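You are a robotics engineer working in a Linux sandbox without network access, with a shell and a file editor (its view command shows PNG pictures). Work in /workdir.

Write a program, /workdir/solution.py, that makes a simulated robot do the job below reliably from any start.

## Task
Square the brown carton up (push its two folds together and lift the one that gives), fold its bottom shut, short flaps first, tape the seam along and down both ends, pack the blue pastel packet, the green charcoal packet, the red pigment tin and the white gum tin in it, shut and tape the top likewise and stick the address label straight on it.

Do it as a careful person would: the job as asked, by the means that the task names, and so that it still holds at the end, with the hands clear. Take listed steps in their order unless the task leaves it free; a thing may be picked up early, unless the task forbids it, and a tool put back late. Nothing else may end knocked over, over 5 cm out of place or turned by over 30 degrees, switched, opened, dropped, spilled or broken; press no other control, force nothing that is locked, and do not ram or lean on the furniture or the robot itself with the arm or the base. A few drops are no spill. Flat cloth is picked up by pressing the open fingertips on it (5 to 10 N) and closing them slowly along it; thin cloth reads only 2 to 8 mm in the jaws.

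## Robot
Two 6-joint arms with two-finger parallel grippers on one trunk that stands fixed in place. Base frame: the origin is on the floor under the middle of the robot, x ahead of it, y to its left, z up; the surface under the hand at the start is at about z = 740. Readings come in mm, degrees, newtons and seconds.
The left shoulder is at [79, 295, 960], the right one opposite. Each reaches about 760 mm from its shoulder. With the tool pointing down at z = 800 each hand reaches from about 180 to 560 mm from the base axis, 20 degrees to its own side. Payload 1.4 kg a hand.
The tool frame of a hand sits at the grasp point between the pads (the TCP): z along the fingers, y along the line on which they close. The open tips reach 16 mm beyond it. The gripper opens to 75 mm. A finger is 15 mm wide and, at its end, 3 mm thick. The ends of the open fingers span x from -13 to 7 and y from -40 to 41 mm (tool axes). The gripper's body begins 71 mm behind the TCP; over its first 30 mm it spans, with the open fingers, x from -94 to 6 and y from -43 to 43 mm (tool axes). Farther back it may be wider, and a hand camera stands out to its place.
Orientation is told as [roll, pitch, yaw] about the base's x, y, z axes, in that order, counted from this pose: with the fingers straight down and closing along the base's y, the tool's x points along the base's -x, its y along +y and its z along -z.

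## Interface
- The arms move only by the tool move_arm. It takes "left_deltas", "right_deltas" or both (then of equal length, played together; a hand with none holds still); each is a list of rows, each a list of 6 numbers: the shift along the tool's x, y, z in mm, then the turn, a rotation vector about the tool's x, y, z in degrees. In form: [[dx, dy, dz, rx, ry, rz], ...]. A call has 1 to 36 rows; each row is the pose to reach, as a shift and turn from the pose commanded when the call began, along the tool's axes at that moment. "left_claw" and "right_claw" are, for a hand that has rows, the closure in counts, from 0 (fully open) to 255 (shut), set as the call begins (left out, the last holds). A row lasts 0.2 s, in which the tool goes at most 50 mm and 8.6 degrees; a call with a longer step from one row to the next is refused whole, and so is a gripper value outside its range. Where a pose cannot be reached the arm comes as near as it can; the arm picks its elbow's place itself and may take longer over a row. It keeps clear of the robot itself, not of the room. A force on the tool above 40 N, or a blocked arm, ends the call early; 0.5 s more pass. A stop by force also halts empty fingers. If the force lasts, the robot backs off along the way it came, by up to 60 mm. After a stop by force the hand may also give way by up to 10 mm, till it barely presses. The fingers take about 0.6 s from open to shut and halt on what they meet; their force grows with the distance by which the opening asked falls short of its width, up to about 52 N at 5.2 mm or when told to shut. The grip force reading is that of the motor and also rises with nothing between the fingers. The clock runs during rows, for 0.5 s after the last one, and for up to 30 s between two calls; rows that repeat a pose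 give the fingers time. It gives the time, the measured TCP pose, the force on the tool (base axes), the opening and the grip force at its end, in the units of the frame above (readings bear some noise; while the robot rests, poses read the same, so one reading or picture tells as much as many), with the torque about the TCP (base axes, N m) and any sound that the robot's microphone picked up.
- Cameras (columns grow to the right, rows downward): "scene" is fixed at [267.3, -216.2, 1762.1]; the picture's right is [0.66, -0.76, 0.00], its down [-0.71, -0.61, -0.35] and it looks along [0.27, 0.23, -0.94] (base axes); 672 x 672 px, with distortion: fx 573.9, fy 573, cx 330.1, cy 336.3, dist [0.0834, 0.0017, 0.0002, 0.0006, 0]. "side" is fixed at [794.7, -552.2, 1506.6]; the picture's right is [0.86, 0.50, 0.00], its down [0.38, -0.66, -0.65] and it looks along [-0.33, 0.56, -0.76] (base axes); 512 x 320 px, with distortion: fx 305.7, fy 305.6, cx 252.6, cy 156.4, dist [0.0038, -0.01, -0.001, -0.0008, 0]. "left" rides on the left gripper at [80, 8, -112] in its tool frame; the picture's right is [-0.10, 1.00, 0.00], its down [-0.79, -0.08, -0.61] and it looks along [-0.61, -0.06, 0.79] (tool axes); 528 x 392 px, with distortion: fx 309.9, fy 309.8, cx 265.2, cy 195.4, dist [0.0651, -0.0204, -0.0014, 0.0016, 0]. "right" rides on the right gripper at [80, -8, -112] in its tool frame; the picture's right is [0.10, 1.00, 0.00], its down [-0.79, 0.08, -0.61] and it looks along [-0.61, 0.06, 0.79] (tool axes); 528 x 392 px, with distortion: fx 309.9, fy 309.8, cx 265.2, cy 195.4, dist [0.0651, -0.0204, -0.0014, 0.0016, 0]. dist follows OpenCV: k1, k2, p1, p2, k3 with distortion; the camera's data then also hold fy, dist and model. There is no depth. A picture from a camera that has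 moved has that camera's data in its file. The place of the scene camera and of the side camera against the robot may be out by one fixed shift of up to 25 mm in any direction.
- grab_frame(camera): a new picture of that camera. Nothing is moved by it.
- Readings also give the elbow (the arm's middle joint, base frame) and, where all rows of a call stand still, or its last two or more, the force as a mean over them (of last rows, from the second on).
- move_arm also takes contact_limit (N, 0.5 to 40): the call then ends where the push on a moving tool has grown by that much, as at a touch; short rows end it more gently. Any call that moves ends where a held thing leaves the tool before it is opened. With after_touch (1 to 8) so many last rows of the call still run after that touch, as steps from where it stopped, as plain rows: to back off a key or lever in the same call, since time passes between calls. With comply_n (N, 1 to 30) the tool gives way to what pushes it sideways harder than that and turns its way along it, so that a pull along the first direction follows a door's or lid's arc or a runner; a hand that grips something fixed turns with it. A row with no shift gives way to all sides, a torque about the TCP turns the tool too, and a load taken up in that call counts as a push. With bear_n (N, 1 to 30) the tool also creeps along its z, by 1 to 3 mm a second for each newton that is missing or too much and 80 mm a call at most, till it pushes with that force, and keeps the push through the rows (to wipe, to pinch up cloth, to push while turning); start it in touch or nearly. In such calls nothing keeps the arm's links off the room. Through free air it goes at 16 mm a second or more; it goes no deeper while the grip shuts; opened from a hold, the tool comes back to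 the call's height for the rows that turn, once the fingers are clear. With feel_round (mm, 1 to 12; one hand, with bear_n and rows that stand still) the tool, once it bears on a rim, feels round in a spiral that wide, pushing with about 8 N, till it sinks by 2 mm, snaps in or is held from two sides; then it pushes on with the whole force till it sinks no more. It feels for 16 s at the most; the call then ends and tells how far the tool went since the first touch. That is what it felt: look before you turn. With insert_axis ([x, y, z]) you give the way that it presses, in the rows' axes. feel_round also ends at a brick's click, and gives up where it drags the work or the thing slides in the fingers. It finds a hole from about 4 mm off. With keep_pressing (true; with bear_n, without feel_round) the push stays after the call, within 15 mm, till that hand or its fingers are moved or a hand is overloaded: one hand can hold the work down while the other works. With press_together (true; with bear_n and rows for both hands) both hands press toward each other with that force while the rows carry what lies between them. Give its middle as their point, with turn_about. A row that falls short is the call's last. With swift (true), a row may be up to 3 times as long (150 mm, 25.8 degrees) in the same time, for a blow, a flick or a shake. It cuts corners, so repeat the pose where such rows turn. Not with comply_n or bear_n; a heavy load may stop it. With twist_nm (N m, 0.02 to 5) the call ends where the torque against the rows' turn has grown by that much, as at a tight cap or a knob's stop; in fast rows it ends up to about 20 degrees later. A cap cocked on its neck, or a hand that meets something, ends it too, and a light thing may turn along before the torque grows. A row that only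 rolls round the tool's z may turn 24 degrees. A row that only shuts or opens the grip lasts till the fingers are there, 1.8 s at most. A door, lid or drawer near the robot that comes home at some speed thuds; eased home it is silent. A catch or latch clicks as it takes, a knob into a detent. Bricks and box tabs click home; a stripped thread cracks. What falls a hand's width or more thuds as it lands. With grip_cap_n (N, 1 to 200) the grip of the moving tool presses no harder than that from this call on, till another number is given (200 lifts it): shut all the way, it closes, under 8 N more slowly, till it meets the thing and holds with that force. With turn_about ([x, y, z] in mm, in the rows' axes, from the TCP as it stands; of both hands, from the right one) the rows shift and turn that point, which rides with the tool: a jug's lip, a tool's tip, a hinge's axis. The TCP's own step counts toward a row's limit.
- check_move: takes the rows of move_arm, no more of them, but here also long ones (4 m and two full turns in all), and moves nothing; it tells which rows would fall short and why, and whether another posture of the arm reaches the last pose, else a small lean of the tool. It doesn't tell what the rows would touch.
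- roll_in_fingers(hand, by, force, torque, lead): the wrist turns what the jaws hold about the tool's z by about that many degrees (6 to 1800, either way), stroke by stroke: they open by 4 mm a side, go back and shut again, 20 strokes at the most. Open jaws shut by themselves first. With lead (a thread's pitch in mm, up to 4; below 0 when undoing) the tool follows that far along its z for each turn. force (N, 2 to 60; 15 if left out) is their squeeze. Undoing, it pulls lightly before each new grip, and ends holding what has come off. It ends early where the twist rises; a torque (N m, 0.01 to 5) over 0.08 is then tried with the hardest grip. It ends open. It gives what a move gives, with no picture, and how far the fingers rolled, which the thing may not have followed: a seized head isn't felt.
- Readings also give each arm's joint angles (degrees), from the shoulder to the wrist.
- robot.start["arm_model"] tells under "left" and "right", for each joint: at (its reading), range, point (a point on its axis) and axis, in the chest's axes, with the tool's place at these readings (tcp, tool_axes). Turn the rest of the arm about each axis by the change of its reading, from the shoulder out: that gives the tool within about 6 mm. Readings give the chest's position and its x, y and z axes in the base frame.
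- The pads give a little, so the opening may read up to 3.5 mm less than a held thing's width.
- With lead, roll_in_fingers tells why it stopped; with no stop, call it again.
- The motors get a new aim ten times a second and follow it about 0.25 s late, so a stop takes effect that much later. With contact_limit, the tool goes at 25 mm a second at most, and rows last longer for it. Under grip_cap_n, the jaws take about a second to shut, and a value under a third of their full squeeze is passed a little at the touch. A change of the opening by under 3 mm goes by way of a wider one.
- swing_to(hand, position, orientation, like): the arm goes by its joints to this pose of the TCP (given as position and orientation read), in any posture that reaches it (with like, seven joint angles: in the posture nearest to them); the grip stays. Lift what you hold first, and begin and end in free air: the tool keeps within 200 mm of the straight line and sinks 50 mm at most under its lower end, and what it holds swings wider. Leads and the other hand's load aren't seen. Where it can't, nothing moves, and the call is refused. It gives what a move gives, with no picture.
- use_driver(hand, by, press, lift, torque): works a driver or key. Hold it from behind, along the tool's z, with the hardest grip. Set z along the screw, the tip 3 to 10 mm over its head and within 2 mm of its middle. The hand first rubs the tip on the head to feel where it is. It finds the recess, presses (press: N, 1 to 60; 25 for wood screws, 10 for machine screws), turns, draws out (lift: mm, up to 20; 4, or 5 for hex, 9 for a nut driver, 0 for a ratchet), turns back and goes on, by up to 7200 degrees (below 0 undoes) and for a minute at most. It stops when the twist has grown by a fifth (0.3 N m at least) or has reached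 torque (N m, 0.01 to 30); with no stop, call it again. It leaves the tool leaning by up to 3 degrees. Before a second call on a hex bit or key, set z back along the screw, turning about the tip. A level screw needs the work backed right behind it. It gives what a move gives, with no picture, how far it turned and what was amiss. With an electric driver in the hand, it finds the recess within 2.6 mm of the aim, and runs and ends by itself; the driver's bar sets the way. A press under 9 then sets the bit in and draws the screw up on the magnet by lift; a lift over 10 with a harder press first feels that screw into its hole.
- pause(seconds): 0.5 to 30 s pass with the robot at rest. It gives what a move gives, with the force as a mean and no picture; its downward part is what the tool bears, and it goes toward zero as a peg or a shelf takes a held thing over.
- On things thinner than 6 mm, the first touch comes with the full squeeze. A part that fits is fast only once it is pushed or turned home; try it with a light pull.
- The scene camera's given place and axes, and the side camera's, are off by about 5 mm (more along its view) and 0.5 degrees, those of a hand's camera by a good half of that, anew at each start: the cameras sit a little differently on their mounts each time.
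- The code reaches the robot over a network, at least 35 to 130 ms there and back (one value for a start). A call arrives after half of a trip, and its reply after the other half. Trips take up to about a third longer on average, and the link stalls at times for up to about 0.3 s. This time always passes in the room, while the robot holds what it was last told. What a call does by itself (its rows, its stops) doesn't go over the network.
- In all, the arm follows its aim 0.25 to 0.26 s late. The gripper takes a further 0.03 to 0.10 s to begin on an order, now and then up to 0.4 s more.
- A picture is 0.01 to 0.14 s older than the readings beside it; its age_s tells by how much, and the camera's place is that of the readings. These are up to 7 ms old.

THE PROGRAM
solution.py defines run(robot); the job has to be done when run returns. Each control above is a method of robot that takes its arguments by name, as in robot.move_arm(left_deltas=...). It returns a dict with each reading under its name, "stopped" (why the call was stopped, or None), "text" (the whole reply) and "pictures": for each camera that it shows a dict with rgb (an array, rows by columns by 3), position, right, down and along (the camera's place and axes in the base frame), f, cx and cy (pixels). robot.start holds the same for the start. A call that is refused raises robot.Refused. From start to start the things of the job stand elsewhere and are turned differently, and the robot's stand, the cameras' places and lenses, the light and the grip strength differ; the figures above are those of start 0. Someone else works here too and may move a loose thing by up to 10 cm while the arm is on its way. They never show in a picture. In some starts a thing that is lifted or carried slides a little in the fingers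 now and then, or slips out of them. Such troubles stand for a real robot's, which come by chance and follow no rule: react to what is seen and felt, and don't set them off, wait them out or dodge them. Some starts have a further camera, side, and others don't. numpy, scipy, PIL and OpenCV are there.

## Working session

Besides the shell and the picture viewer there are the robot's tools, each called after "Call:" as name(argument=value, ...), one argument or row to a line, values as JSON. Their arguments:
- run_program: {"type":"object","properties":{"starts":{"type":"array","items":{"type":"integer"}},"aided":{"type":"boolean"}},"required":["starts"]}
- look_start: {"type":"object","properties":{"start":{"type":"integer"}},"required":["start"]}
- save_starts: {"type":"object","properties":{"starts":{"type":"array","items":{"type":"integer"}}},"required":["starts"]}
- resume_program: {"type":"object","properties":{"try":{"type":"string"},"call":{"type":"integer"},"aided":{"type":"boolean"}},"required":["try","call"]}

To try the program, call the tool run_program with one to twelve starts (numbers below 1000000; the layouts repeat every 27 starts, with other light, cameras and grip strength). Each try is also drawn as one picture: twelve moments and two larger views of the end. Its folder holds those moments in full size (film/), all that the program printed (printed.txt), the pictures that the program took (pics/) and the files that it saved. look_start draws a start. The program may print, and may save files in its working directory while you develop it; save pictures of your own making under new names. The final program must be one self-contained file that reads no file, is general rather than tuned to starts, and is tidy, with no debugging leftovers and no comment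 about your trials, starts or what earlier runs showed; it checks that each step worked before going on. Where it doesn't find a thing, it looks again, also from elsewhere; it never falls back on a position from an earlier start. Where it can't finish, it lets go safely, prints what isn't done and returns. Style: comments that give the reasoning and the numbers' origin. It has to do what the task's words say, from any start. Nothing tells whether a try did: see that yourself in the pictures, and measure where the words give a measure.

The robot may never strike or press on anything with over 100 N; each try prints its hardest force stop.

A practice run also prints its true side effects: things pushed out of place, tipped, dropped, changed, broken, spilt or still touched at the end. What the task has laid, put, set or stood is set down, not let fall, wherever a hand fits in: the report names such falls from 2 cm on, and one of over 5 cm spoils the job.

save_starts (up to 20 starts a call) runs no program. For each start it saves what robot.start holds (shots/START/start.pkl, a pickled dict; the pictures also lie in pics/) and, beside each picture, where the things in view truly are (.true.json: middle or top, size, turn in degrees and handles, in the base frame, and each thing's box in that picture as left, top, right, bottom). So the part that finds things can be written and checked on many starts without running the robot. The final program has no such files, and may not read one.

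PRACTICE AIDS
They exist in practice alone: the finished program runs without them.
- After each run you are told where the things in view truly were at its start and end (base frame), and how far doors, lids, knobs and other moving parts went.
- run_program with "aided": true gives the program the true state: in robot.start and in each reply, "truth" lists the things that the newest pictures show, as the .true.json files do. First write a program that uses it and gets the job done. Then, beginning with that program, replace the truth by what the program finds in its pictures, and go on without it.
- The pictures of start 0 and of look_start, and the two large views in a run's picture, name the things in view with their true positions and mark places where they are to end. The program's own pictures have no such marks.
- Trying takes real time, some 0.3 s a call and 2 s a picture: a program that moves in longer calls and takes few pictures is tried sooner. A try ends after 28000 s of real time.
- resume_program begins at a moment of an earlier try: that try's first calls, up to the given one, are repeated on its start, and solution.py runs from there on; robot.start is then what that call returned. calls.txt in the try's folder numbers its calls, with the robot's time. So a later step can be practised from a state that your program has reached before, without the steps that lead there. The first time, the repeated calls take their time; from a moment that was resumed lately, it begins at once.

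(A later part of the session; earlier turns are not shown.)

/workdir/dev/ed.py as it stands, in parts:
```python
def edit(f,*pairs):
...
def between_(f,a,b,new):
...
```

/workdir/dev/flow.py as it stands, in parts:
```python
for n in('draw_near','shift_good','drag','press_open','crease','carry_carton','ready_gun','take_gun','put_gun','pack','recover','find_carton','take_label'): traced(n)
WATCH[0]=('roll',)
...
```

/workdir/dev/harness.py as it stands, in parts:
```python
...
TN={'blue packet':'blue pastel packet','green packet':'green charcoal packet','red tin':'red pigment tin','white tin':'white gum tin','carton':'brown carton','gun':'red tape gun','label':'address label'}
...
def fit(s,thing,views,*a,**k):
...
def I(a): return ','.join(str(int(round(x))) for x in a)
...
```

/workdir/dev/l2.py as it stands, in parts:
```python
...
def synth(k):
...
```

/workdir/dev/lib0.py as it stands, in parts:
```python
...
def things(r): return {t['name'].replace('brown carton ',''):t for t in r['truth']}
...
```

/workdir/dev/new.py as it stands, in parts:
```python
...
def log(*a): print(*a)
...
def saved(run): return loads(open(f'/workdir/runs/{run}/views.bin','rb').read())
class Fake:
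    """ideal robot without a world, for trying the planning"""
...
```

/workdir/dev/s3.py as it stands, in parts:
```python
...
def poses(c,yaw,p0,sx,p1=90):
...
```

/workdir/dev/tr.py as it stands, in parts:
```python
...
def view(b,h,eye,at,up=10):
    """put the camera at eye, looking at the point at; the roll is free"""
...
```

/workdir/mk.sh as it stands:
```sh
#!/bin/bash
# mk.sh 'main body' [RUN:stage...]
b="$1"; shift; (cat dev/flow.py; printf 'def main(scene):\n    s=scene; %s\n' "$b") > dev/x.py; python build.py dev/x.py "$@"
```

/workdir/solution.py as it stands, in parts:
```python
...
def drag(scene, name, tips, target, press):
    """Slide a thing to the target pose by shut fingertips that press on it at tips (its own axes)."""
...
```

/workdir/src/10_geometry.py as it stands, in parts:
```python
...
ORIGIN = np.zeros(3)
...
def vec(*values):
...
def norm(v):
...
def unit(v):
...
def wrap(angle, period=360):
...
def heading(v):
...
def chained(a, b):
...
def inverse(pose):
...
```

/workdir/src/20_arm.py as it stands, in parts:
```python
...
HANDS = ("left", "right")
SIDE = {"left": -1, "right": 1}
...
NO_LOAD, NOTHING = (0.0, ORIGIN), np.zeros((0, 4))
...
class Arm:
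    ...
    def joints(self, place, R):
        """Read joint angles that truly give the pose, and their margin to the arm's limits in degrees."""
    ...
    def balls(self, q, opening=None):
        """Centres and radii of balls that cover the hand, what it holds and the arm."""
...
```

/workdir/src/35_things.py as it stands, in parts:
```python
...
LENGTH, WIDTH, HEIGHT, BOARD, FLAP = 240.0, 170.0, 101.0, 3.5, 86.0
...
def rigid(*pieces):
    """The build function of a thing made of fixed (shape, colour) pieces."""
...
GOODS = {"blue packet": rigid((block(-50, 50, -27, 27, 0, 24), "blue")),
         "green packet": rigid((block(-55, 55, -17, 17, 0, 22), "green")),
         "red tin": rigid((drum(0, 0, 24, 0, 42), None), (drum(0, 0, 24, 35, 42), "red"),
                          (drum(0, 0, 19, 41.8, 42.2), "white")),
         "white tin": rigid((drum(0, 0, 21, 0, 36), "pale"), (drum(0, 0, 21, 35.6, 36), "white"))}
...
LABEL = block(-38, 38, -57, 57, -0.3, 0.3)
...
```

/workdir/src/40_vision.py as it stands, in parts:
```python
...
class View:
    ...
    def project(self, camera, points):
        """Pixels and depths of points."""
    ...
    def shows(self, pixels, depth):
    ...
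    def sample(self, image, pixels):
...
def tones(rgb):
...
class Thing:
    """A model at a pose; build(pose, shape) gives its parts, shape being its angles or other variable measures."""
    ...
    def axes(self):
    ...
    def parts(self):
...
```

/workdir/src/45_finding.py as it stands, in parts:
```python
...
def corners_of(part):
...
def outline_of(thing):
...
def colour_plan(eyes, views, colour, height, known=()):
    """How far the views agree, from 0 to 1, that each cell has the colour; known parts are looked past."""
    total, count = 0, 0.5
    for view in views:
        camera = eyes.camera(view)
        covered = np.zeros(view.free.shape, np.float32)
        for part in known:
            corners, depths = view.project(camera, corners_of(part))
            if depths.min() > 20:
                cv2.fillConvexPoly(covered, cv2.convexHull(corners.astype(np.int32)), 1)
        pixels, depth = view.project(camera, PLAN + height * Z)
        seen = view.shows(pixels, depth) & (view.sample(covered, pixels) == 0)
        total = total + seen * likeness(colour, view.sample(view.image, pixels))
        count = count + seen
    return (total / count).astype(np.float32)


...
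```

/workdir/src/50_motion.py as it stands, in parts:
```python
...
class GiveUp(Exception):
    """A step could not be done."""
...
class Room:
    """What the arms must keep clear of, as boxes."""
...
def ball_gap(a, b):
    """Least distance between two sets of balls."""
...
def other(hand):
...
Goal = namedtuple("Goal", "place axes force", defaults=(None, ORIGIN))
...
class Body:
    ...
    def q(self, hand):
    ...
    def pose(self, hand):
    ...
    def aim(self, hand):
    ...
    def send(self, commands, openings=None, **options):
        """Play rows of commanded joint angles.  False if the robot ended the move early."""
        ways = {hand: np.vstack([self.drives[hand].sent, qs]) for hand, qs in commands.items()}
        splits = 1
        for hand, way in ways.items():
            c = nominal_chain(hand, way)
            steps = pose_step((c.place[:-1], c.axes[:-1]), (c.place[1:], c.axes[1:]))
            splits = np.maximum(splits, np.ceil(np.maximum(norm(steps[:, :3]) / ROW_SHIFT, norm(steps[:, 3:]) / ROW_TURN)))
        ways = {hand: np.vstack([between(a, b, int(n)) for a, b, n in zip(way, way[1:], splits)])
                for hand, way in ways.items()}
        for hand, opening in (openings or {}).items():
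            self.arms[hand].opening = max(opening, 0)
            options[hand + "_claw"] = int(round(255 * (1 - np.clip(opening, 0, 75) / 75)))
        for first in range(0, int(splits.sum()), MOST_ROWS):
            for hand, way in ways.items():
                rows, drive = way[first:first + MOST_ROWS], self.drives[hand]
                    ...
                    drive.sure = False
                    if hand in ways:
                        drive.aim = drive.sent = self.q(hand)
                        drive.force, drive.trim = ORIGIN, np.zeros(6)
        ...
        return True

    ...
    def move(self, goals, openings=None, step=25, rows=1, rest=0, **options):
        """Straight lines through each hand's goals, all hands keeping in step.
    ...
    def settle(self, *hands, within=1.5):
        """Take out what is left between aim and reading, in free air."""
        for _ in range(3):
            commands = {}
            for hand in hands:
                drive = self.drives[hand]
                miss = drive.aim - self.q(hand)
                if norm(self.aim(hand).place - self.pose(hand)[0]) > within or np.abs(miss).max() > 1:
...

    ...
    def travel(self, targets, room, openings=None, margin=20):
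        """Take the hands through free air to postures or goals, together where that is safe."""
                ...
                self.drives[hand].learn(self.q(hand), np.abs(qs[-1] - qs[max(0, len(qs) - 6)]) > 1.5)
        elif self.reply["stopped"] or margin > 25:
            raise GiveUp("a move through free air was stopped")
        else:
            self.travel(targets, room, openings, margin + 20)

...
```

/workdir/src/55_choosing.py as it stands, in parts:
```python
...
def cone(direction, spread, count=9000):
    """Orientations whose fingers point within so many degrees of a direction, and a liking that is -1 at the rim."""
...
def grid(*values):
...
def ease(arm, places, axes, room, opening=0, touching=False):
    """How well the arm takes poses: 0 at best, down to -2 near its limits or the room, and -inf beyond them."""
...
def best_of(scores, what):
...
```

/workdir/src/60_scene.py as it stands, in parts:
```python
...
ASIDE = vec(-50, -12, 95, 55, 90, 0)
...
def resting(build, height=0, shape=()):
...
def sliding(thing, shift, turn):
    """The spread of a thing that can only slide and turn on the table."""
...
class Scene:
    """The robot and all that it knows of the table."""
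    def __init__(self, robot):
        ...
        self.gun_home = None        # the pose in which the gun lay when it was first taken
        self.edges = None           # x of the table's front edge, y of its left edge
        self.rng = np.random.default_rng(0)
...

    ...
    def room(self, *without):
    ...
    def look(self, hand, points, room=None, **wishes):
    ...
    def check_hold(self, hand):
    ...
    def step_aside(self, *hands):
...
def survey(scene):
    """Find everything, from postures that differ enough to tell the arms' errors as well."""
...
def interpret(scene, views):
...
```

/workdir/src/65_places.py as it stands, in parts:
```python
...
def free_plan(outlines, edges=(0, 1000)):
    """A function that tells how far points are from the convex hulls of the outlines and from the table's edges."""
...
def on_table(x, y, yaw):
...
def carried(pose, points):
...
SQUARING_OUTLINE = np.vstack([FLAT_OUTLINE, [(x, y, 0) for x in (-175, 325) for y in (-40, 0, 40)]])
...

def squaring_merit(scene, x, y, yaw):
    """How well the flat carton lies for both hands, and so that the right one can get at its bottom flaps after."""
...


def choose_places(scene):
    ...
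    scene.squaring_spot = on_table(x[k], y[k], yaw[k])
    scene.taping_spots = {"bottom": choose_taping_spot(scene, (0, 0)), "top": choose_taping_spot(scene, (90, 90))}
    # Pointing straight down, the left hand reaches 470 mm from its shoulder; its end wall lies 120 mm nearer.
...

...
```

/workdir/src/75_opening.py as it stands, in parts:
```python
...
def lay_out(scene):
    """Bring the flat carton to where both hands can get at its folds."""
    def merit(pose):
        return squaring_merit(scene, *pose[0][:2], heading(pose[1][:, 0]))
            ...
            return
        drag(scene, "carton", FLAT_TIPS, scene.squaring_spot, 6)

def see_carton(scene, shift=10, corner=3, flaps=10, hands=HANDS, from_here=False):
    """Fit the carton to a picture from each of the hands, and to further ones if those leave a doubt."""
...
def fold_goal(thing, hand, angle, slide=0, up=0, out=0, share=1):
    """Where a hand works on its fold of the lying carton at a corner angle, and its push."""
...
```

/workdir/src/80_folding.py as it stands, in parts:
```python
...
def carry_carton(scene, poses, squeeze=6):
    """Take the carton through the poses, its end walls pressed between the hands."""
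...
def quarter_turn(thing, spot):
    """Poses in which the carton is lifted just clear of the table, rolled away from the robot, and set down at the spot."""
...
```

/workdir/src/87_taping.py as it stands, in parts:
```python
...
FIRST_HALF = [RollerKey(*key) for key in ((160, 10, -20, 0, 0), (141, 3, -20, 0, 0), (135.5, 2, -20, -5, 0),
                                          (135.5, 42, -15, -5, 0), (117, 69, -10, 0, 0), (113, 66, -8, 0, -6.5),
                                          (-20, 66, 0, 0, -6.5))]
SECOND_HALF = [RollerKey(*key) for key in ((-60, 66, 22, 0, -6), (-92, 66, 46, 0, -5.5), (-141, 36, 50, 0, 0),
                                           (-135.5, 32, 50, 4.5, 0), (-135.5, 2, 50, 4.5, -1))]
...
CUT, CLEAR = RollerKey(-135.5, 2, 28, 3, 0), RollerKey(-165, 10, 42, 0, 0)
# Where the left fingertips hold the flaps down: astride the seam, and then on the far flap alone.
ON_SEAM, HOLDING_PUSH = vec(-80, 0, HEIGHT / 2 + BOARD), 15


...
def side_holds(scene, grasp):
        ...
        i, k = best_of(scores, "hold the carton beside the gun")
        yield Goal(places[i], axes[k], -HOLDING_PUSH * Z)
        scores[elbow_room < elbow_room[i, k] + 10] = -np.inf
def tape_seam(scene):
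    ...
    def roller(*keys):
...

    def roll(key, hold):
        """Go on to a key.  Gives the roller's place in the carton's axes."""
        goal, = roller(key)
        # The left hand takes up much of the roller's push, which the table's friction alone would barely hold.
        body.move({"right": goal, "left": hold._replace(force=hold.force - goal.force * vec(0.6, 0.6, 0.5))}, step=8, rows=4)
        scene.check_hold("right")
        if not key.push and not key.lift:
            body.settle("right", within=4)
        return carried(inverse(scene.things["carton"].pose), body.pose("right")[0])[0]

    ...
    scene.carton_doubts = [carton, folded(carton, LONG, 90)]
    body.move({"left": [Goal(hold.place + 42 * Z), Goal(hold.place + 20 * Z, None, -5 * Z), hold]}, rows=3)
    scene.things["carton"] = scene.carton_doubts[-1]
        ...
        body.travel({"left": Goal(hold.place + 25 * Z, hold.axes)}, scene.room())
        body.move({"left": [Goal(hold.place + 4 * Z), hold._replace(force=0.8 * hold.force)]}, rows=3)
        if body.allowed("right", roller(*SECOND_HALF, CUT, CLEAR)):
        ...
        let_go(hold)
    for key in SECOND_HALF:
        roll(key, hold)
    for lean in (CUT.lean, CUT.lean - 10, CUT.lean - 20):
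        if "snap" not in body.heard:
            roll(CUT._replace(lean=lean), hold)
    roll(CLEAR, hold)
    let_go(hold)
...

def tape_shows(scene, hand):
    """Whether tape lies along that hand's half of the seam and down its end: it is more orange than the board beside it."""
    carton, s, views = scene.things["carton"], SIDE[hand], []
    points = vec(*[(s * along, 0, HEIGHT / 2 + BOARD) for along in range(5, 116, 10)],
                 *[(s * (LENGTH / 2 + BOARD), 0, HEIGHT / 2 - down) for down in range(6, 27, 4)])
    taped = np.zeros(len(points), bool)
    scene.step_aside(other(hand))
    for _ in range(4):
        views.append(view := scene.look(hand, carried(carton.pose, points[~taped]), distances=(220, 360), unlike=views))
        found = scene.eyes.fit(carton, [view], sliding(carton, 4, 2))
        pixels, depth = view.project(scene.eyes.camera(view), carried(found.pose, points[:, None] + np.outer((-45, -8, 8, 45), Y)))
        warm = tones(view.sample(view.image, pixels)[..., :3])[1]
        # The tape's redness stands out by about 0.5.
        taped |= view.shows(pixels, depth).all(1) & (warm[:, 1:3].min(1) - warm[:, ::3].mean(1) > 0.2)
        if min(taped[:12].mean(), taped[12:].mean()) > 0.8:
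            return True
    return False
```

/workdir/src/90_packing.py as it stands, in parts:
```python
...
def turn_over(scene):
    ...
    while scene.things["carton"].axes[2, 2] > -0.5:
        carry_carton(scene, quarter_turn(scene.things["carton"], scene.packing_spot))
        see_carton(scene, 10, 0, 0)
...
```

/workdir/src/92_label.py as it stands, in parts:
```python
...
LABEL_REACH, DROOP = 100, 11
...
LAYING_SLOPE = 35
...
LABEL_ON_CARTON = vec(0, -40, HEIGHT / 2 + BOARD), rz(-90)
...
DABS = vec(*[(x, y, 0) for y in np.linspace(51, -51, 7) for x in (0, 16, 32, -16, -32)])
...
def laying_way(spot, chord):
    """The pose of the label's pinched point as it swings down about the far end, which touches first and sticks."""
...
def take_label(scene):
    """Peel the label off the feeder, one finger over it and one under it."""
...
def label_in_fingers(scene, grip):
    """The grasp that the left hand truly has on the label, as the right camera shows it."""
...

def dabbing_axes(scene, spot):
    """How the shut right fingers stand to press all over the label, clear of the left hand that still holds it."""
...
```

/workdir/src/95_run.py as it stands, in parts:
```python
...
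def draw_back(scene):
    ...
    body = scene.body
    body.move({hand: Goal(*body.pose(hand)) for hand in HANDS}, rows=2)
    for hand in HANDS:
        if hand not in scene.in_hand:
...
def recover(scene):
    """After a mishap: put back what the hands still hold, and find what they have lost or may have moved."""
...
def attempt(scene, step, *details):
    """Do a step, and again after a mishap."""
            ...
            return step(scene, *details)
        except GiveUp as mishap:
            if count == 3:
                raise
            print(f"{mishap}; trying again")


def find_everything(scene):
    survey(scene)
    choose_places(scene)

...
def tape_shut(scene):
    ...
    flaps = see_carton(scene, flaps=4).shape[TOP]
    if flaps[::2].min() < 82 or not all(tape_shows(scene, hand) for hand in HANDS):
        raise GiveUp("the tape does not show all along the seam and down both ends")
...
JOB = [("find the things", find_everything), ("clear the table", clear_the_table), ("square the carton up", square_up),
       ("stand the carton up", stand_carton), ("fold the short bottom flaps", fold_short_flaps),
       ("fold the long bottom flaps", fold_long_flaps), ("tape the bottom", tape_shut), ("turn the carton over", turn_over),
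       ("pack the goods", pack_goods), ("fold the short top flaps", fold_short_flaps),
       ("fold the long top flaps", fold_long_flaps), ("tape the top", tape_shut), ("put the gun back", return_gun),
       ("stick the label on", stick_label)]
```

```bash
cd /workdir; cat dev/new.py; cat dev/g8.py; ls runs | tail -32 | tr '\n' ' '; ls -la runs/063_start8 runs/060_start8 | head -50; cat build.py
```

```text
import glob,pickle,json,time,sys,os
RESUME={}; NOLOG=1
for f_ in sorted(glob.glob('/workdir/src/*.py'))+['/workdir/dev/harness.py']: exec(compile(open(f_).read(),f_,'exec'))
np.set_printoptions(precision=2,suppress=True,linewidth=170)
def log(*a): print(*a)
def cam_of(p):
    U,_,V=np.linalg.svd(np.array([p['right'],p['down'],p['along']]).T); return np.array(p['position'],float),U@V
def draw(view,m,scale=1):
    im=np.ascontiguousarray(view.rgb[...,::-1]).copy(); im[~view.free]=im[~view.free]*.6+np.array([60,0,0])
    im=cv2.resize(im,None,fx=scale,fy=scale,interpolation=cv2.INTER_CUBIC)
    if m is not None:
        for p,v in zip(*m.points): cv2.circle(im,tuple(((p+.5)*scale-.5).round().astype(int)),1,(0,255,0) if v>.4 else (0,0,255),-1)
        cv2.putText(im,'%.2f'%m.share,(5,20),0,.6,(0,255,255),2)
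    return im
def sheet(ims,cols,name='v/a.png',w=None):
    if w: ims=[cv2.resize(i,(w,int(w*i.shape[0]/i.shape[1])),interpolation=cv2.INTER_AREA) for i in ims]
    ims=ims+[0*ims[0]]*(-len(ims)%cols); cv2.imwrite('/workdir/'+name,np.vstack([np.hstack(ims[i:i+cols]) for i in range(0,len(ims),cols)]))
def ori(o): return Rotation.from_euler('xyz',o,degrees=True).as_matrix()@DOWN
def load36(k,arms):
    d=pickle.load(open(f'/workdir/runs/036_start{k}/data.pkl','rb'))
    V=[View(e['pic'],arms[e['h']],np.array(e['r'][e['h']+'_joint angles'])[JOINTS],75) for e in d['D']]
    return V,{t['name']:t for e in [d['start']]+[e['g'] for e in d['D']] for t in e['truth']}
def ck(run,stage,robot=None):
    return loads(open(sorted(glob.glob(f'/workdir/runs/{run}/ck_{stage}_*.bin'),key=lambda s:float(s.split('_')[-1][:-4]))[-1],'rb').read(),robot)
def saved(run): return loads(open(f'/workdir/runs/{run}/views.bin','rb').read())
class Fake:
    """ideal robot without a world, for trying the planning"""
    Refused=RuntimeError
    def __init__(s,k=0,start=None):
        s.start=start or pickle.load(open(f'/workdir/shots/{k}/start.pkl','rb')); s.r=dict(s.start,stopped=None); s.t=0
        s.cmd={h:np.array(s.start[h+'_joint angles'])[JOINTS] for h in HANDS}; s.trace=[]
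    def move_arm(s,**k):
        for h in HANDS:
            if h+'_deltas' in k:
                rows=np.array(k[h+'_deltas']); n=len(rows); c=nominal_chain(h,s.cmd[h]); P=stepped((c.place,c.axes),rows)
                s.cmd[h]=q=nominal_joints(h,P[0][-1],P[1][-1])[0]; s.r[h+'_joint angles']=np.insert(q,2,0)
            if h+'_claw' in k: s.r[h+'_opening']=75*(1-k[h+'_claw']/255)
        s.t+=.2*n+.6; return dict(s.r)
    def check_move(s,**k): return {'text':''}
    def swing_to(s,**k): return dict(s.r)
    def pause(s,seconds): s.t+=seconds; return dict(s.r)
    def grab_frame(s,camera): return s.start
def crop(v,cam,c,r,S=420,m=None):
    px,d=v.project(cam,np.array(c,float)); h=r*v.focal[0]/d
    M=np.array([[S/2/h,0,S/2-px[0]*S/2/h],[0,S/2/h,S/2-px[1]*S/2/h]])
    im=cv2.warpAffine(np.ascontiguousarray(v.rgb[...,::-1]),M,(S,S),flags=cv2.INTER_CUBIC)
    if m is not None:
        for p,w in zip(*m.points): cv2.circle(im,tuple((M[:,:2]@p+M[:,2]).round().astype(int)),2,(0,255,0) if w>.4 else (255,0,255),-1)
        cv2.putText(im,'%.2f'%m.share,(5,20),0,.6,(0,255,255),2)
    return im
def load37(k):
    V,T=saved(f'037_start{k}'); arms={h:Arm(h) for h in HANDS}; E=Eyes(arms)
    arms['left'].errors,arms['right'].errors,E.cov=pickle.load(open(f'/workdir/dev/cal{k}.pkl','rb')); return V,T,E
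__name__='x'; exec(open('/workdir/dev/l2.py').read())
# whole job on an ideal robot
def fit(s,t,*a,**k): t.share=1; return t
Eyes.fit=fit; Scene.picture=lambda s,h:s.first_views[h]; Scene.holds=lambda s,h:True; log=lambda *a:None
_q=Body.q; Body.q=lambda s,h:s.drives[h].aim if hasattr(s,'drives') else _q(s,h); tape_shows=lambda *a:True
def dry(k,run):
    f=Fake(k); s=ck(run,'00',f)
    for h in HANDS: f.cmd[h]=s.body.drives[h].sent
    f.r=dict(s.body.reply); s.in_hand={}; s.lost={}; Drive.sure=True; Thing.faint=False; s.carton_doubts=[]
    global stand_up; _m=Fake.move_arm
    def mv(s,**k):
        r=_m(s,**k)
        for h in HANDS: r[h+'_opening']=max(r[h+'_opening'],2)
        return r
    Fake.move_arm=mv
    for name,step in JOB[1:]:
        t=time.time(); attempt(s,step); print(name,round(f.t),round(time.time()-t),end='; ')
    return s
s=dry(0,'057_start1'); s.carton_doubts=[s.things['carton']]; recover(s)
052_start5 053_start5 054_start0 055_start0 056_start0 056_start1 056_start2 056_start3 057_start0 057_start1 057_start4 057_start6 057_start7 057_start8 058_start3 058_start9 059_start3 060_start1 060_start10 060_start11 060_start12 060_start13 060_start14 060_start15 060_start4 060_start6 060_start7 060_start8 060_start9 061_start14 062_start14 063_start8 runs/060_start8:
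total 1288
drwxr-xr-x  4 agent agent    4096 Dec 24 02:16 .
drwxr-xr-x 98 agent agent    4096 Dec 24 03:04 ..
-rw-r--r--  1 agent agent    3904 Jan  1  1970 calls.txt
drwxr-xr-x  2 agent agent    4096 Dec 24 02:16 film
-rw-r--r--  1 agent agent 1138449 Jan  1  1970 film.png
-rw-r--r--  1 agent agent    2451 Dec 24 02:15 log.txt
-rw-r--r--  1 agent agent    7377 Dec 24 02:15 moves.txt
drwxr-xr-x  2 agent agent    4096 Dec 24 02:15 pics
-rw-r--r--  1 agent agent     175 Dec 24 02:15 printed.txt
-rw-r--r--  1 agent agent  138311 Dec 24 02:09 solution.py
-rw-r--r--  1 agent agent    1260 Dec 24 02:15 views.bin

runs/063_start8:
total 1148
drwxr-xr-x  4 agent agent    4096 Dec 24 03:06 .
drwxr-xr-x 98 agent agent    4096 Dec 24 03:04 ..
-rw-r--r--  1 agent agent     683 Jan  1  1970 calls.txt
drwxr-xr-x  2 agent agent    4096 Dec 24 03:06 film
-rw-r--r--  1 agent agent 1000893 Jan  1  1970 film.png
-rw-r--r--  1 agent agent    1347 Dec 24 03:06 log.txt
-rw-r--r--  1 agent agent    1208 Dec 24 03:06 moves.txt
drwxr-xr-x  2 agent agent    4096 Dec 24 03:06 pics
-rw-r--r--  1 agent agent       0 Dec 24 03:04 printed.txt
-rw-r--r--  1 agent agent  138413 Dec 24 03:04 solution.py
-rw-r--r--  1 agent agent    1274 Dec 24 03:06 views.bin
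"""build.py [dev/exp.py [TRY:STAGE ...]]  -> solution.py (with the dev harness if an experiment is named)"""
import sys,glob,base64,zlib,os
src=''.join(open(f).read() for f in sorted(glob.glob('/workdir/src/*.py')))
if len(sys.argv)>1:
    res={}
    for a in sys.argv[2:]:
        run,stage=a.split(':'); 
        for d in glob.glob(f'/workdir/runs/{run}*'):
            f=glob.glob(f'{d}/ck_{stage}_*.bin')
            if not f: print(d,'no checkpoint'); continue
            f=sorted(f,key=lambda s:float(s.split('_')[-1][:-4]))[-1]
            t=float(f.split('_')[-1][:-4]); calls=[l.split() for l in open(d+'/calls.txt') if l.split() and l.split()[0].isdigit()]
            c=[c for c in calls if abs(float(c[1])-t)<.11]
            print('resume',os.path.basename(d),'call',c[-1][0] if c else None,'t',t)
            res[t]=base64.b64encode(open(f,'rb').read()).decode()
    src+='\nRESUME=%r\n'%res+open('/workdir/dev/harness.py').read()+open(sys.argv[1]).read()
open('/workdir/solution.py','w').write(src)
```

```bash
cd /workdir; cp -r src src_bak_0310; cat > /tmp/e1.py <<'EOF'
exec(open('/workdir/dev/ed.py').read())
# 1
edit('95_run.py',("flaps[::2].min() < 82","flaps[::2].min() < 70"),
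 ("def find_everything(scene):\n    survey(scene)","def find_everything(scene):\n    scene.things.clear()\n    survey(scene)"))
# 8
edit('45_finding.py',("""        for part in known:
            corners, depths""","""        # What has no colour in the model, as the card at the back, can only be mistaken for something white.
        for part in (part for part in known if part.colour or colour == "white"):
            corners, depths"""))
# 5
edit('50_motion.py',("""                    if hand in ways:
                        drive.aim""","""                    if hand in ways or self.reply["stopped"]:
                        drive.aim"""),
("""        elif self.reply["stopped"] or margin > 25:
            raise GiveUp("a move through free air was stopped")
        else:
            self.travel(targets, room, openings, margin + 20)""",
"""        elif self.reply["stopped"]:
            # An arm that strains to lift a load the last bit of the way is taken to be blocked.
            if max(np.abs(self.q(hand) - q).max() for hand, q in targets.items()) > 5:
                raise GiveUp("a move through free air was stopped")
        elif margin > 25:
            raise GiveUp("the robot refuses the way")
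        else:
            self.travel(targets, room, openings, margin + 20)"""))
# 3, 4
edit('87_taping.py',("(117, 69, -10, 0, 0), (113, 66, -8, 0, -6.5)","(115, 69, -10, 0, 0), (103, 66, -8, 0, -6.5)"),
("""    def roll(key, hold):
        \"\"\"Go on to a key.  Gives the roller's place in the carton's axes.\"\"\"
        goal, = roller(key)
        # The left hand takes up much of the roller's push, which the table's friction alone would barely hold.
        body.move({"right": goal, "left": hold._replace(force=hold.force - goal.force * vec(0.6, 0.6, 0.5))}, step=8, rows=4)
        scene.check_hold("right")
        if not key.push and not key.lift:
            body.settle("right", within=4)
""","""    def roll(key, hold=None):
        \"\"\"Go on to a key.  Gives the roller's place in the carton's axes.\"\"\"
        goals = {"right": roller(key)[0]}
        if hold:
            # The left hand takes up much of the roller's push, which the table's friction alone would barely hold.
            goals["left"] = hold._replace(force=hold.force - goals["right"].force * vec(0.6, 0.6, 0.5))
        body.move(goals, step=8, rows=4)
        scene.check_hold("right")
"""),
("""hold._replace(force=0.8 * hold.force)]}, rows=3)""","""hold]}, rows=3)"""),
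("""        yield Goal(places[i], axes[k], -HOLDING_PUSH * Z)""","""        yield Goal(places[i], axes[k], pose[1] @ SIDE_PUSH)"""),
("""ON_SEAM, HOLDING_PUSH = vec(-80, 0, HEIGHT / 2 + BOARD), 15
""","""ON_SEAM, HOLDING_PUSH, SIDE_PUSH = vec(-80, 0, HEIGHT / 2 + BOARD), 15, vec(-2.5, 0, -11)
"""),
("""    for key in SECOND_HALF:
        roll(key, hold)""","""    for key in SECOND_HALF:
        roll(key)"""),
("roll(CUT._replace(lean=lean), hold)","roll(CUT._replace(lean=lean))"),
("roll(CLEAR, hold)","roll(CLEAR)"))
between_('87_taping.py','def tape_shows','        if min(taped[:12]','''def tape_shows(scene, hand):
    """Whether tape lies along that hand's half of the seam and down its end: it is more orange than the board beside it."""
    carton, s, views = scene.things["carton"], SIDE[hand], []
    points = vec(*[(s * along, 0, HEIGHT / 2 + BOARD) for along in range(5, 116, 10)],
                 *[(s * (LENGTH / 2 + BOARD), 0, HEIGHT / 2 - down) for down in range(6, 27, 4)])
    on_top, taped = np.arange(len(points)) < 12, np.zeros(len(points), bool)
    scene.step_aside(other(hand))
    for _ in range(5):
        # Points well in front of the end wall are seen only from that side.
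        sought = (points + np.outer(~on_top, 12 * s * X))[~taped]
        views.append(view := scene.look(hand, carried(carton.pose, sought), distances=(220, 360), unlike=views))
        found, camera = scene.eyes.fit(carton, [view], sliding(carton, 4, 2)), scene.eyes.camera(view)
        pixels, depth = view.project(camera, carried(found.pose, points[:, None] + np.outer(np.arange(-54, 55, 9), Y)))
        warm = np.where(view.shows(pixels, depth), tones(view.sample(view.image, pixels)[..., :3])[1], np.nan)
        # The tape is 48 mm wide, so it covers the seam well with its middle up to 18 mm to either side.
        stands_out = [warm[:, k - 1:k + 2].min(1) - (warm[:, k - 4] + warm[:, k + 4]) / 2 for k in range(4, 9)]
        facing = unit(carried(inverse(found.pose), camera[0])[0] - points[-1])[0] * s > 0.15
        # Its redness stands out by about 0.5 in the light, and by less on a wall in the shade.
        taped |= (stands_out > np.where(on_top, 0.2, 0.11)).any(0) & (on_top | facing)
''')
edit('87_taping.py',("min(taped[:12].mean(), taped[12:].mean()) > 0.8","min(taped[on_top].mean(), taped[~on_top].mean()) > 0.8"))
# 9
edit('90_packing.py',("carry_carton(scene, quarter_turn(scene.things[\"carton\"], scene.packing_spot))","carry_carton(scene, quarter_turn(scene.things[\"carton\"], scene.packing_spot), 10)"))
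# 7
between_('65_places.py','def squaring_merit','    scene.taping_spots =','''def squaring_merit(scene, poses):
    """How well the flat carton lies for both hands, and so that the right one can get at its bottom flaps after."""
    (x, y, _), yaw = poses[0].T, np.degrees(np.arctan2(poses[1][:, 1, 0], poses[1][:, 0, 0]))
    others, model = scene.parts("carton", *GOODS), Thing(lying_carton_parts, (ORIGIN, np.eye(3)))
    clear = free_plan([corners_of(part) for part in others])(carried(poses, SQUARING_OUTLINE)).min(-1)
    # Leaning outward, a gripper's body comes down low beside the carton.
    hands = np.min([ease(scene.body.arms[hand], *chained(poses, fold_goal(model, hand, angle, out=out)[:2]), Room(others),
                         touching=True) for hand in HANDS for angle, out in ((0, 17), (0, 0), (85, 0))], 0)
    return (np.minimum(clear - 22, 0) / 10 + np.minimum(x - max(430, scene.edges[0] + 75), 0) / 25 + hands.clip(min=-6)
            - ((x - 440) / 70) ** 2 - ((y + 70) / 75) ** 2 - ((yaw + 88) / 14) ** 2)


def choose_places(scene):
    """Where the carton is squared, folded and taped, and where the left hand can reach down into it."""
    spots = on_table(*grid(np.arange(380, 500, 6.0), np.arange(-160, 30, 8.0), np.arange(-100, -69, 3.0)))
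    k = np.argmax(squaring_merit(scene, spots))
    scene.squaring_spot = spots[0][k], spots[1][k]
''')
between_('75_opening.py','    def merit(pose):','        drag(scene, "carton"','''    for _ in range(3):
        now, best = squaring_merit(scene, tuple(map(np.array, zip(scene.things["carton"].pose, scene.squaring_spot))))
        if now > best - 0.7:
            return
''')
EOF
python /tmp/e1.py; cat dev/ed.py; grep -n "def heading" -A4 src/10_geometry.py; sed -n 1,96p src/10_geometry.py | grep -n "def "
```

```text
def edit(f,*pairs):
    p='/workdir/src/'+f; s=open(p).read()
    for a,b in pairs:
        assert s.count(a)>=1,(f,a); s=s.replace(a,b)
    open(p,'w').write(s)
def between_(f,a,b,new):
    p='/workdir/src/'+f; s=open(p).read(); i=s.index(a); j=s.index(b,i) if b else len(s); open(p,'w').write(s[:i]+new+s[j:])
65:def heading(v):
66-    return np.degrees(np.arctan2(v[1], v[0]))
67-
68-
69-def axes_from(z, x):
11:def vec(*values):
15:def norm(v):
19:def unit(v):
24:def cs(angle):
28:def wrap(angle, period=360):
32:def from_rotvec(v):
36:def to_rotvec(R):
40:def turn(axis, angle):
44:def about(k, angle):
53:def rz(angle):
57:def apply(R, v):
61:def transposed(R):
65:def heading(v):
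69:def axes_from(z, x):
76:def pose_step(a, b):
82:def stepped(pose, step):
86:def poses_between(a, b, n):
90:def chained(a, b):
94:def inverse(pose):
```

```bash
cd /workdir; cat > /tmp/e2.py <<'EOF'
exec(open('/workdir/dev/ed.py').read())
edit('87_taping.py',("""        # Points well in front of the end wall are seen only from that side.
        sought = (points + np.outer(~on_top, 12 * s * X))[~taped]
""",""),("carried(carton.pose, sought)","carried(carton.pose, points[~taped])"))
edit('65_places.py',("np.degrees(np.arctan2(poses[1][:, 1, 0], poses[1][:, 0, 0]))","heading(poses[1][:, :, 0].T)"))
between_('92_label.py','def dabbing_axes',None,'''def dabbing_axes(scene, spot, holding):
    """How the shut right fingers stand to press all over the label, clear of the left hand at the goal where it holds that."""
    left, right = scene.body.arms.values()
    holder, (axes, liking) = left.balls(left.joints(*holding[:2])[0]), cone(-Z, 50, 4000)
    score = liking + np.min([ease(right, place, axes, scene.room(), touching=True)
                             for place in carried(spot, DABS[[2, 4, -3, -1]])], 0)
    able = np.isfinite(score)
    gaps = np.min([ball_gap(right.balls(right.joints(place, axes[able])[0], 0), holder) for place in carried(spot, DABS[15:20])], 0)
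    score[able] += np.where(gaps > 8, np.minimum(gaps / 12, 2), -np.inf)
    return axes[best_of(score, "press the label on")]


def dab(body, spot, points):
    """Press with the right fingertips on each of the label's points in turn, and stay on the last."""
    for place in carried(spot, points):
        # The push is built up only once the tips are down, since the packed carton hardly gives.
        with suppress(GiveUp):
            body.move({"right": [Goal(body.aim("right").place + 9 * Z), Goal(place + 9 * Z), Goal(place + Z),
                                 Goal(place, None, -3 * Z), Goal(place, None, -6 * Z)]}, rows=2)


def lay_label(scene):
    """Lay the label on the carton with the left hand, and let it go once the right one has pressed half of it on."""
    body, left = scene.body, scene.body.arms["left"]
    if "left" not in scene.in_hand:
        take_label(scene)
    grip, chords = scene.in_hand["left"].grasp[1], np.linspace(LAYING_SLOPE + DROOP + 4, 4, 6)
    place, axes = laying_way(chained(scene.things["carton"].pose, LABEL_ON_CARTON), chords[0])
    body.travel({"left": Goal(place + 35 * Z, axes @ grip)}, scene.room())
    body.settle("left")
    grasp = label_in_fingers(scene, grip)
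    spot = chained(see_carton(scene, 4, 0, 0, ("right", "right"), from_here=True).pose, LABEL_ON_CARTON)
    first, *way = (Goal(*chained(laying_way(spot, chord), grasp)) for chord in chords)
    body.grip("right", 0)
    body.move({"left": first._replace(place=first.place + 8 * Z)}, step=8)
    body.settle("left", within=1)
    left.held = NOTHING
    axes = dabbing_axes(scene, spot, way[-1])
    body.move({"left": [first, *way]}, step=6)
    body.travel({"right": Goal(carried(spot, DABS[0])[0] + 30 * Z, axes)}, scene.room())
    body.settle("right")
    dab(body, spot, DABS[[*range(20), 15]])
    # The glue clings to the lower finger, which is drawn out from under the label while the right hand holds that down.
    with suppress(GiveUp):
        body.move({"left": Goal(way[-1].place + 4 * Z)}, {"left": 9}, rows=3)
        body.move({"left": [Goal(way[-1].place - back * spot[1][:, 1] + up * Z) for back, up in ((22, 5), (50, 25))]}, step=4)
    scene.in_hand.pop("left")
    scene.things["label"] = Thing(rigid((LABEL, "pale")), spot)
    scene.dabbing = axes


def press_label(scene):
    """Press the rest of the label on, and see that it lies straight."""
    body, label, views = scene.body, scene.things["label"], []
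    body.move({"right": Goal(body.aim("right").place + 30 * Z)}, step=10)
    body.travel({"left": ASIDE, "right": Goal(carried(label.pose, DABS[20])[0] + 30 * Z, scene.dabbing)}, scene.room())
    body.settle("right")
    dab(body, label.pose, DABS[20:])
    body.move({"right": Goal(body.aim("right").place + 40 * Z)}, step=10)
    body.grip("right", 75)
    for _ in range(2):
        views.append(scene.look("right", outline_of(label), distances=(220, 360), unlike=views))
    found = scene.eyes.fit(label, views, sliding(label, 6, 4))
    if found.share < 0.5 or abs(wrap(heading(found.axes[:, 0]) - heading(label.axes[:, 0]))) > 8:
        raise GiveUp("the label was not seen lying straight on the carton")
''')
edit('60_scene.py',("""        self.edges = None ""","""        self.dabbing = None         # the right hand's axes for pressing on the label
        self.edges = None """))
between_('95_run.py','       ("stick the label on"',None,'''       ("lay the label on", lay_label), ("press the label on", press_label)]


def leave(scene):
    """Put down what the hands hold, as far as that can be done, and take them clear of the work."""
    for action in (recover if scene.in_hand else draw_back, lambda scene: scene.step_aside(*HANDS)):
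        with suppress(GiveUp, scene.body.robot.Refused):
            action(scene)


def run(robot):
    scene = Scene(robot)
    for count, (_, step) in enumerate(JOB):
        try:
            attempt(scene, step)
        except GiveUp as mishap:
            print(f"Gave up: {mishap}.  Not done: " + ", ".join(name for name, _ in JOB[count:]) + ".")
            break
    leave(scene)
''')
edit('95_run.py',("        except GiveUp as mishap:\n            if count == 3:\n                raise\n","        except (GiveUp, scene.body.robot.Refused) as mishap:\n            if count == 3:\n                raise GiveUp(mishap) from None\n"))
EOF
python /tmp/e2.py; cat > dev/t1.py <<'EOF'
__name__='x'; exec(open('/workdir/dev/l2.py').read())
for k in L:
    s=synth(k); s.things['carton']=resting(lying_carton_parts,0,[2]+[0]*8); t=time.time()
    spots = on_table(*grid(np.arange(380, 500, 6.0), np.arange(-160, 30, 8.0), np.arange(-100, -69, 3.0)))
    m=squaring_merit(s,spots); e_=ease; ease=lambda a,p,*x,**k:np.zeros(len(p)); m0=squaring_merit(s,spots); ease=e_
    i,j=m.argmax(),m0.argmax(); f=lambda i:I([*spots[0][i][:2],heading(spots[1][i][:,0])])
    print(k,'new',f(i),'%.1f %.1f'%(m0[i],m[i]-m0[i]),'old',f(j),'%.1f %.1f'%(m0[j],m[j]-m0[j]),'feeder',I(s.things['feeder'].place[:2]),'edge',round(s.edges[0]),'%.1fs'%(time.time()-t))
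EOF
python dev/t1.py
```

```text
0 new 434,-48,-91 -0.1 0.0 old 434,-48,-91 -0.1 0.0 feeder 670,210 edge 282 1.0s
1 new 440,-72,-88 -0.0 0.0 old 440,-72,-88 -0.0 0.0 feeder 696,105 edge 306 0.9s
2 new 440,-72,-88 -0.0 0.0 old 440,-72,-88 -0.0 0.0 feeder 666,181 edge 326 0.9s
3 new 440,-72,-88 -0.0 0.0 old 440,-72,-88 -0.0 0.0 feeder 646,155 edge 262 0.8s
4 new 440,-64,-88 -0.0 0.0 old 440,-72,-88 -0.0 -0.0 feeder 631,133 edge 190 0.9s
5 new 464,-72,-88 -0.1 0.0 old 464,-72,-88 -0.1 0.0 feeder 784,169 edge 386 0.8s
6 new 440,-72,-88 -0.0 0.0 old 440,-72,-88 -0.0 0.0 feeder 646,155 edge 282 0.9s
7 new 428,-72,-82 -0.3 0.0 old 440,-72,-88 -0.0 -6.0 feeder 596,155 edge 234 0.9s
8 new 440,-72,-88 -0.0 0.0 old 440,-72,-88 -0.0 0.0 feeder 682,60 edge 294 0.9s
9 new 440,-72,-88 -0.0 0.0 old 440,-72,-88 -0.0 0.0 feeder 711,22 edge 206 0.9s
10 new 440,-72,-88 -0.0 0.0 old 440,-72,-88 -0.0 0.0 feeder 707,76 edge 266 0.9s
11 new 440,-72,-88 -0.0 0.0 old 440,-72,-88 -0.0 0.0 feeder 699,193 edge 326 1.0s
12 new 434,-72,-88 -0.0 0.0 old 434,-72,-88 -0.0 0.0 feeder 677,71 edge 266 0.9s
13 new 416,-64,-88 -0.8 0.0 old 416,-64,-88 -0.8 0.0 feeder 631,181 edge 190 0.9s
14 new 440,-80,-88 -0.0 0.0 old 440,-80,-88 -0.0 0.0 feeder 646,105 edge 262 0.9s
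15 new 440,-72,-88 -0.0 0.0 old 440,-72,-88 -0.0 0.0 feeder 706,150 edge 330 0.8s
16 new 440,-72,-88 -0.0 0.0 old 440,-72,-88 -0.0 0.0 feeder 646,205 edge 270 0.9s
17 new 434,-128,-91 -0.7 0.0 old 434,-128,-91 -0.7 0.0 feeder 646,55 edge 258 0.8s
18 new 440,-72,-88 -0.0 0.0 old 440,-72,-88 -0.0 0.0 feeder 741,-52 edge 318 0.9s
19 new 440,-72,-88 -0.0 0.0 old 440,-72,-88 -0.0 0.0 feeder 696,55 edge 318 0.9s
20 new 440,-72,-88 -0.0 0.0 old 440,-72,-88 -0.0 0.0 feeder 705,102 edge 298 1.0s
21 new 428,-136,-82 -1.1 0.0 old 440,-128,-91 -0.6 -6.0 feeder 605,78 edge 214 0.8s
22 new 476,-64,-73 -1.4 -0.1 old 494,-48,-79 -1.1 -6.0 feeder 617,190 edge 266 0.8s
23 new 440,-72,-88 -0.0 0.0 old 440,-72,-88 -0.0 0.0 feeder 685,24 edge 282 0.8s
24 new 440,-72,-88 -0.0 0.0 old 440,-72,-88 -0.0 0.0 feeder 634,281 edge 342 0.8s
25 new 434,-96,-88 -0.2 0.0 old 440,-96,-91 -0.2 -6.0 feeder 623,106 edge 190 0.8s
26 new 410,-80,-88 -1.0 0.0 old 410,-80,-88 -1.0 0.0 feeder 655,-31 edge 294 0.8s
```

```bash
cd /workdir; cat > /tmp/e3.py <<'EOF'
exec(open('/workdir/dev/ed.py').read())
edit('92_label.py',("""    body.move({"right": Goal(body.aim("right").place + 30 * Z)}, step=10)
    body.travel({"left": ASIDE""","""    body.travel({"left": ASIDE"""),
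("""    scene.in_hand.pop("left")
    scene.things["label"] = Thing(rigid((LABEL, "pale")), spot)
    scene.dabbing = axes
""","""        body.move({"right": Goal(body.aim("right").place + 30 * Z)}, step=10)
    scene.things[scene.in_hand.pop("left").name], scene.dabbing = Thing(rigid((LABEL, "pale")), spot), axes
"""))
between_('95_run.py','def leave(scene)',None,'''def run(robot):
    scene = Scene(robot)
    for count, (_, step) in enumerate(JOB):
        try:
            attempt(scene, step)
        except GiveUp as mishap:
            print(f"Gave up, as {mishap}.  Not done: " + ", ".join(name for name, _ in JOB[count:]) + ".")
            with suppress(GiveUp, robot.Refused):
                recover(scene)
            return
    with suppress(GiveUp, robot.Refused):
        scene.step_aside(*HANDS)
''')
edit('95_run.py',("""    body.move({hand: Goal(*body.pose(hand)) for hand in HANDS}, rows=2)
""","""    with suppress(GiveUp):
        body.move({hand: Goal(*body.pose(hand)) for hand in HANDS}, rows=2)
"""))
EOF
python /tmp/e3.py; sed -i "s/'take_label'): traced/'take_label','tape_seam'): traced/" dev/flow.py; cat >> dev/flow.py <<'EOF'
_ts=tape_shows
def tape_shows(s,h):
    r=_ts(s,h); log('tape_shows',h,r); return r
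EOF
time python dev/g8.py 2>&1 | tail -12
cat > dev/t2.py <<'EOF'
exec(open('/workdir/dev/new.py').read())
_c=candidates
def candidates(*a):
    for g,sc in _c(*a): SC.append(round(float(sc),2)); yield g,sc
for k in map(int,sys.argv[1:]):
    try: V,T=saved(f'037_start{k}')
    except Exception as e: print(k,e); continue
    s=Scene(Fake(0)); SC=[]; s.look=lambda *a,**kw:(_ for _ in ()).throw(GiveUp('needs look')); s.body.travel=lambda *a,**kw:None
    try: interpret(s,list(V)); print(k,SC,[(n[:3],round(norm((s.things[n].place-T[TN[n]]['centre'])[:2]))) for n in GOODS],flush=True)
    except GiveUp as e: print(k,SC,e,list(s.things),flush=True)
EOF
ls -d runs/037_* | tr '\n' ' '; time python dev/t2.py 8 2>&1 | tail
```

```text
clear the table 55 2; square the carton up 105 1; stand the carton up 127 1; fold the short bottom flaps 160 4; fold the long bottom flaps 210 3; tape the bottom 333 3; turn the carton over 410 2; pack the goods 538 1; fold the short top flaps 569 4; fold the long top flaps 620 3; tape the top 716 2; put the gun back 735 0; lay the label on 860 2; press the label on 911 0; runs/037_start1 runs/037_start12 runs/037_start18 runs/037_start19 runs/037_start23 runs/037_start24 runs/037_start5 runs/037_start8 8 [0.53, 1.02, 0.21, 0.64, 0.62, 0.76, 0.77, 0.62] [('blu', 9), ('gre', 8), ('red', 10), ('whi', 9)]
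real	0m29.872s
user	0m26.164s
sys	0m3.827s

real	0m9.703s
user	0m11.895s
sys	0m0.093s
```

```bash
cd /workdir; (python dev/t2.py 1 12 18 19 & python dev/t2.py 23 24 5; wait) 2>&1 | tail; ./mk.sh "stages(s)"
```

```text
                  ~~~~~~~~~~~^^^^^^^^^^^^^
  File "/workdir/src/45_finding.py", line 38, in table_edges
    grey = colour_plan(eyes, views, "grey", TABLE)
  File "/workdir/src/45_finding.py", line 33, in colour_plan
    return (total / count).astype(np.float32)
           ^^^^^^^^^^^^^^^^^^^^^^
AttributeError: 'float' object has no attribute 'astype'
12 [0.51, 1.01, 0.26, 0.68, 0.67, 0.72, 0.82, 0.75] [('blu', 5), ('gre', 6), ('red', 6), ('whi', 5)]
18 [0.62, 0.99, 0.26, 0.62, 0.65, 0.76, 0.83, 0.72] [('blu', 2), ('gre', 1), ('red', 3), ('whi', 1)]
19 [0.59, 0.84, 0.23, 0.56, 0.66, 0.77, 0.88, 0.66] [('blu', 3), ('gre', 3), ('red', 3), ('whi', 3)]
```

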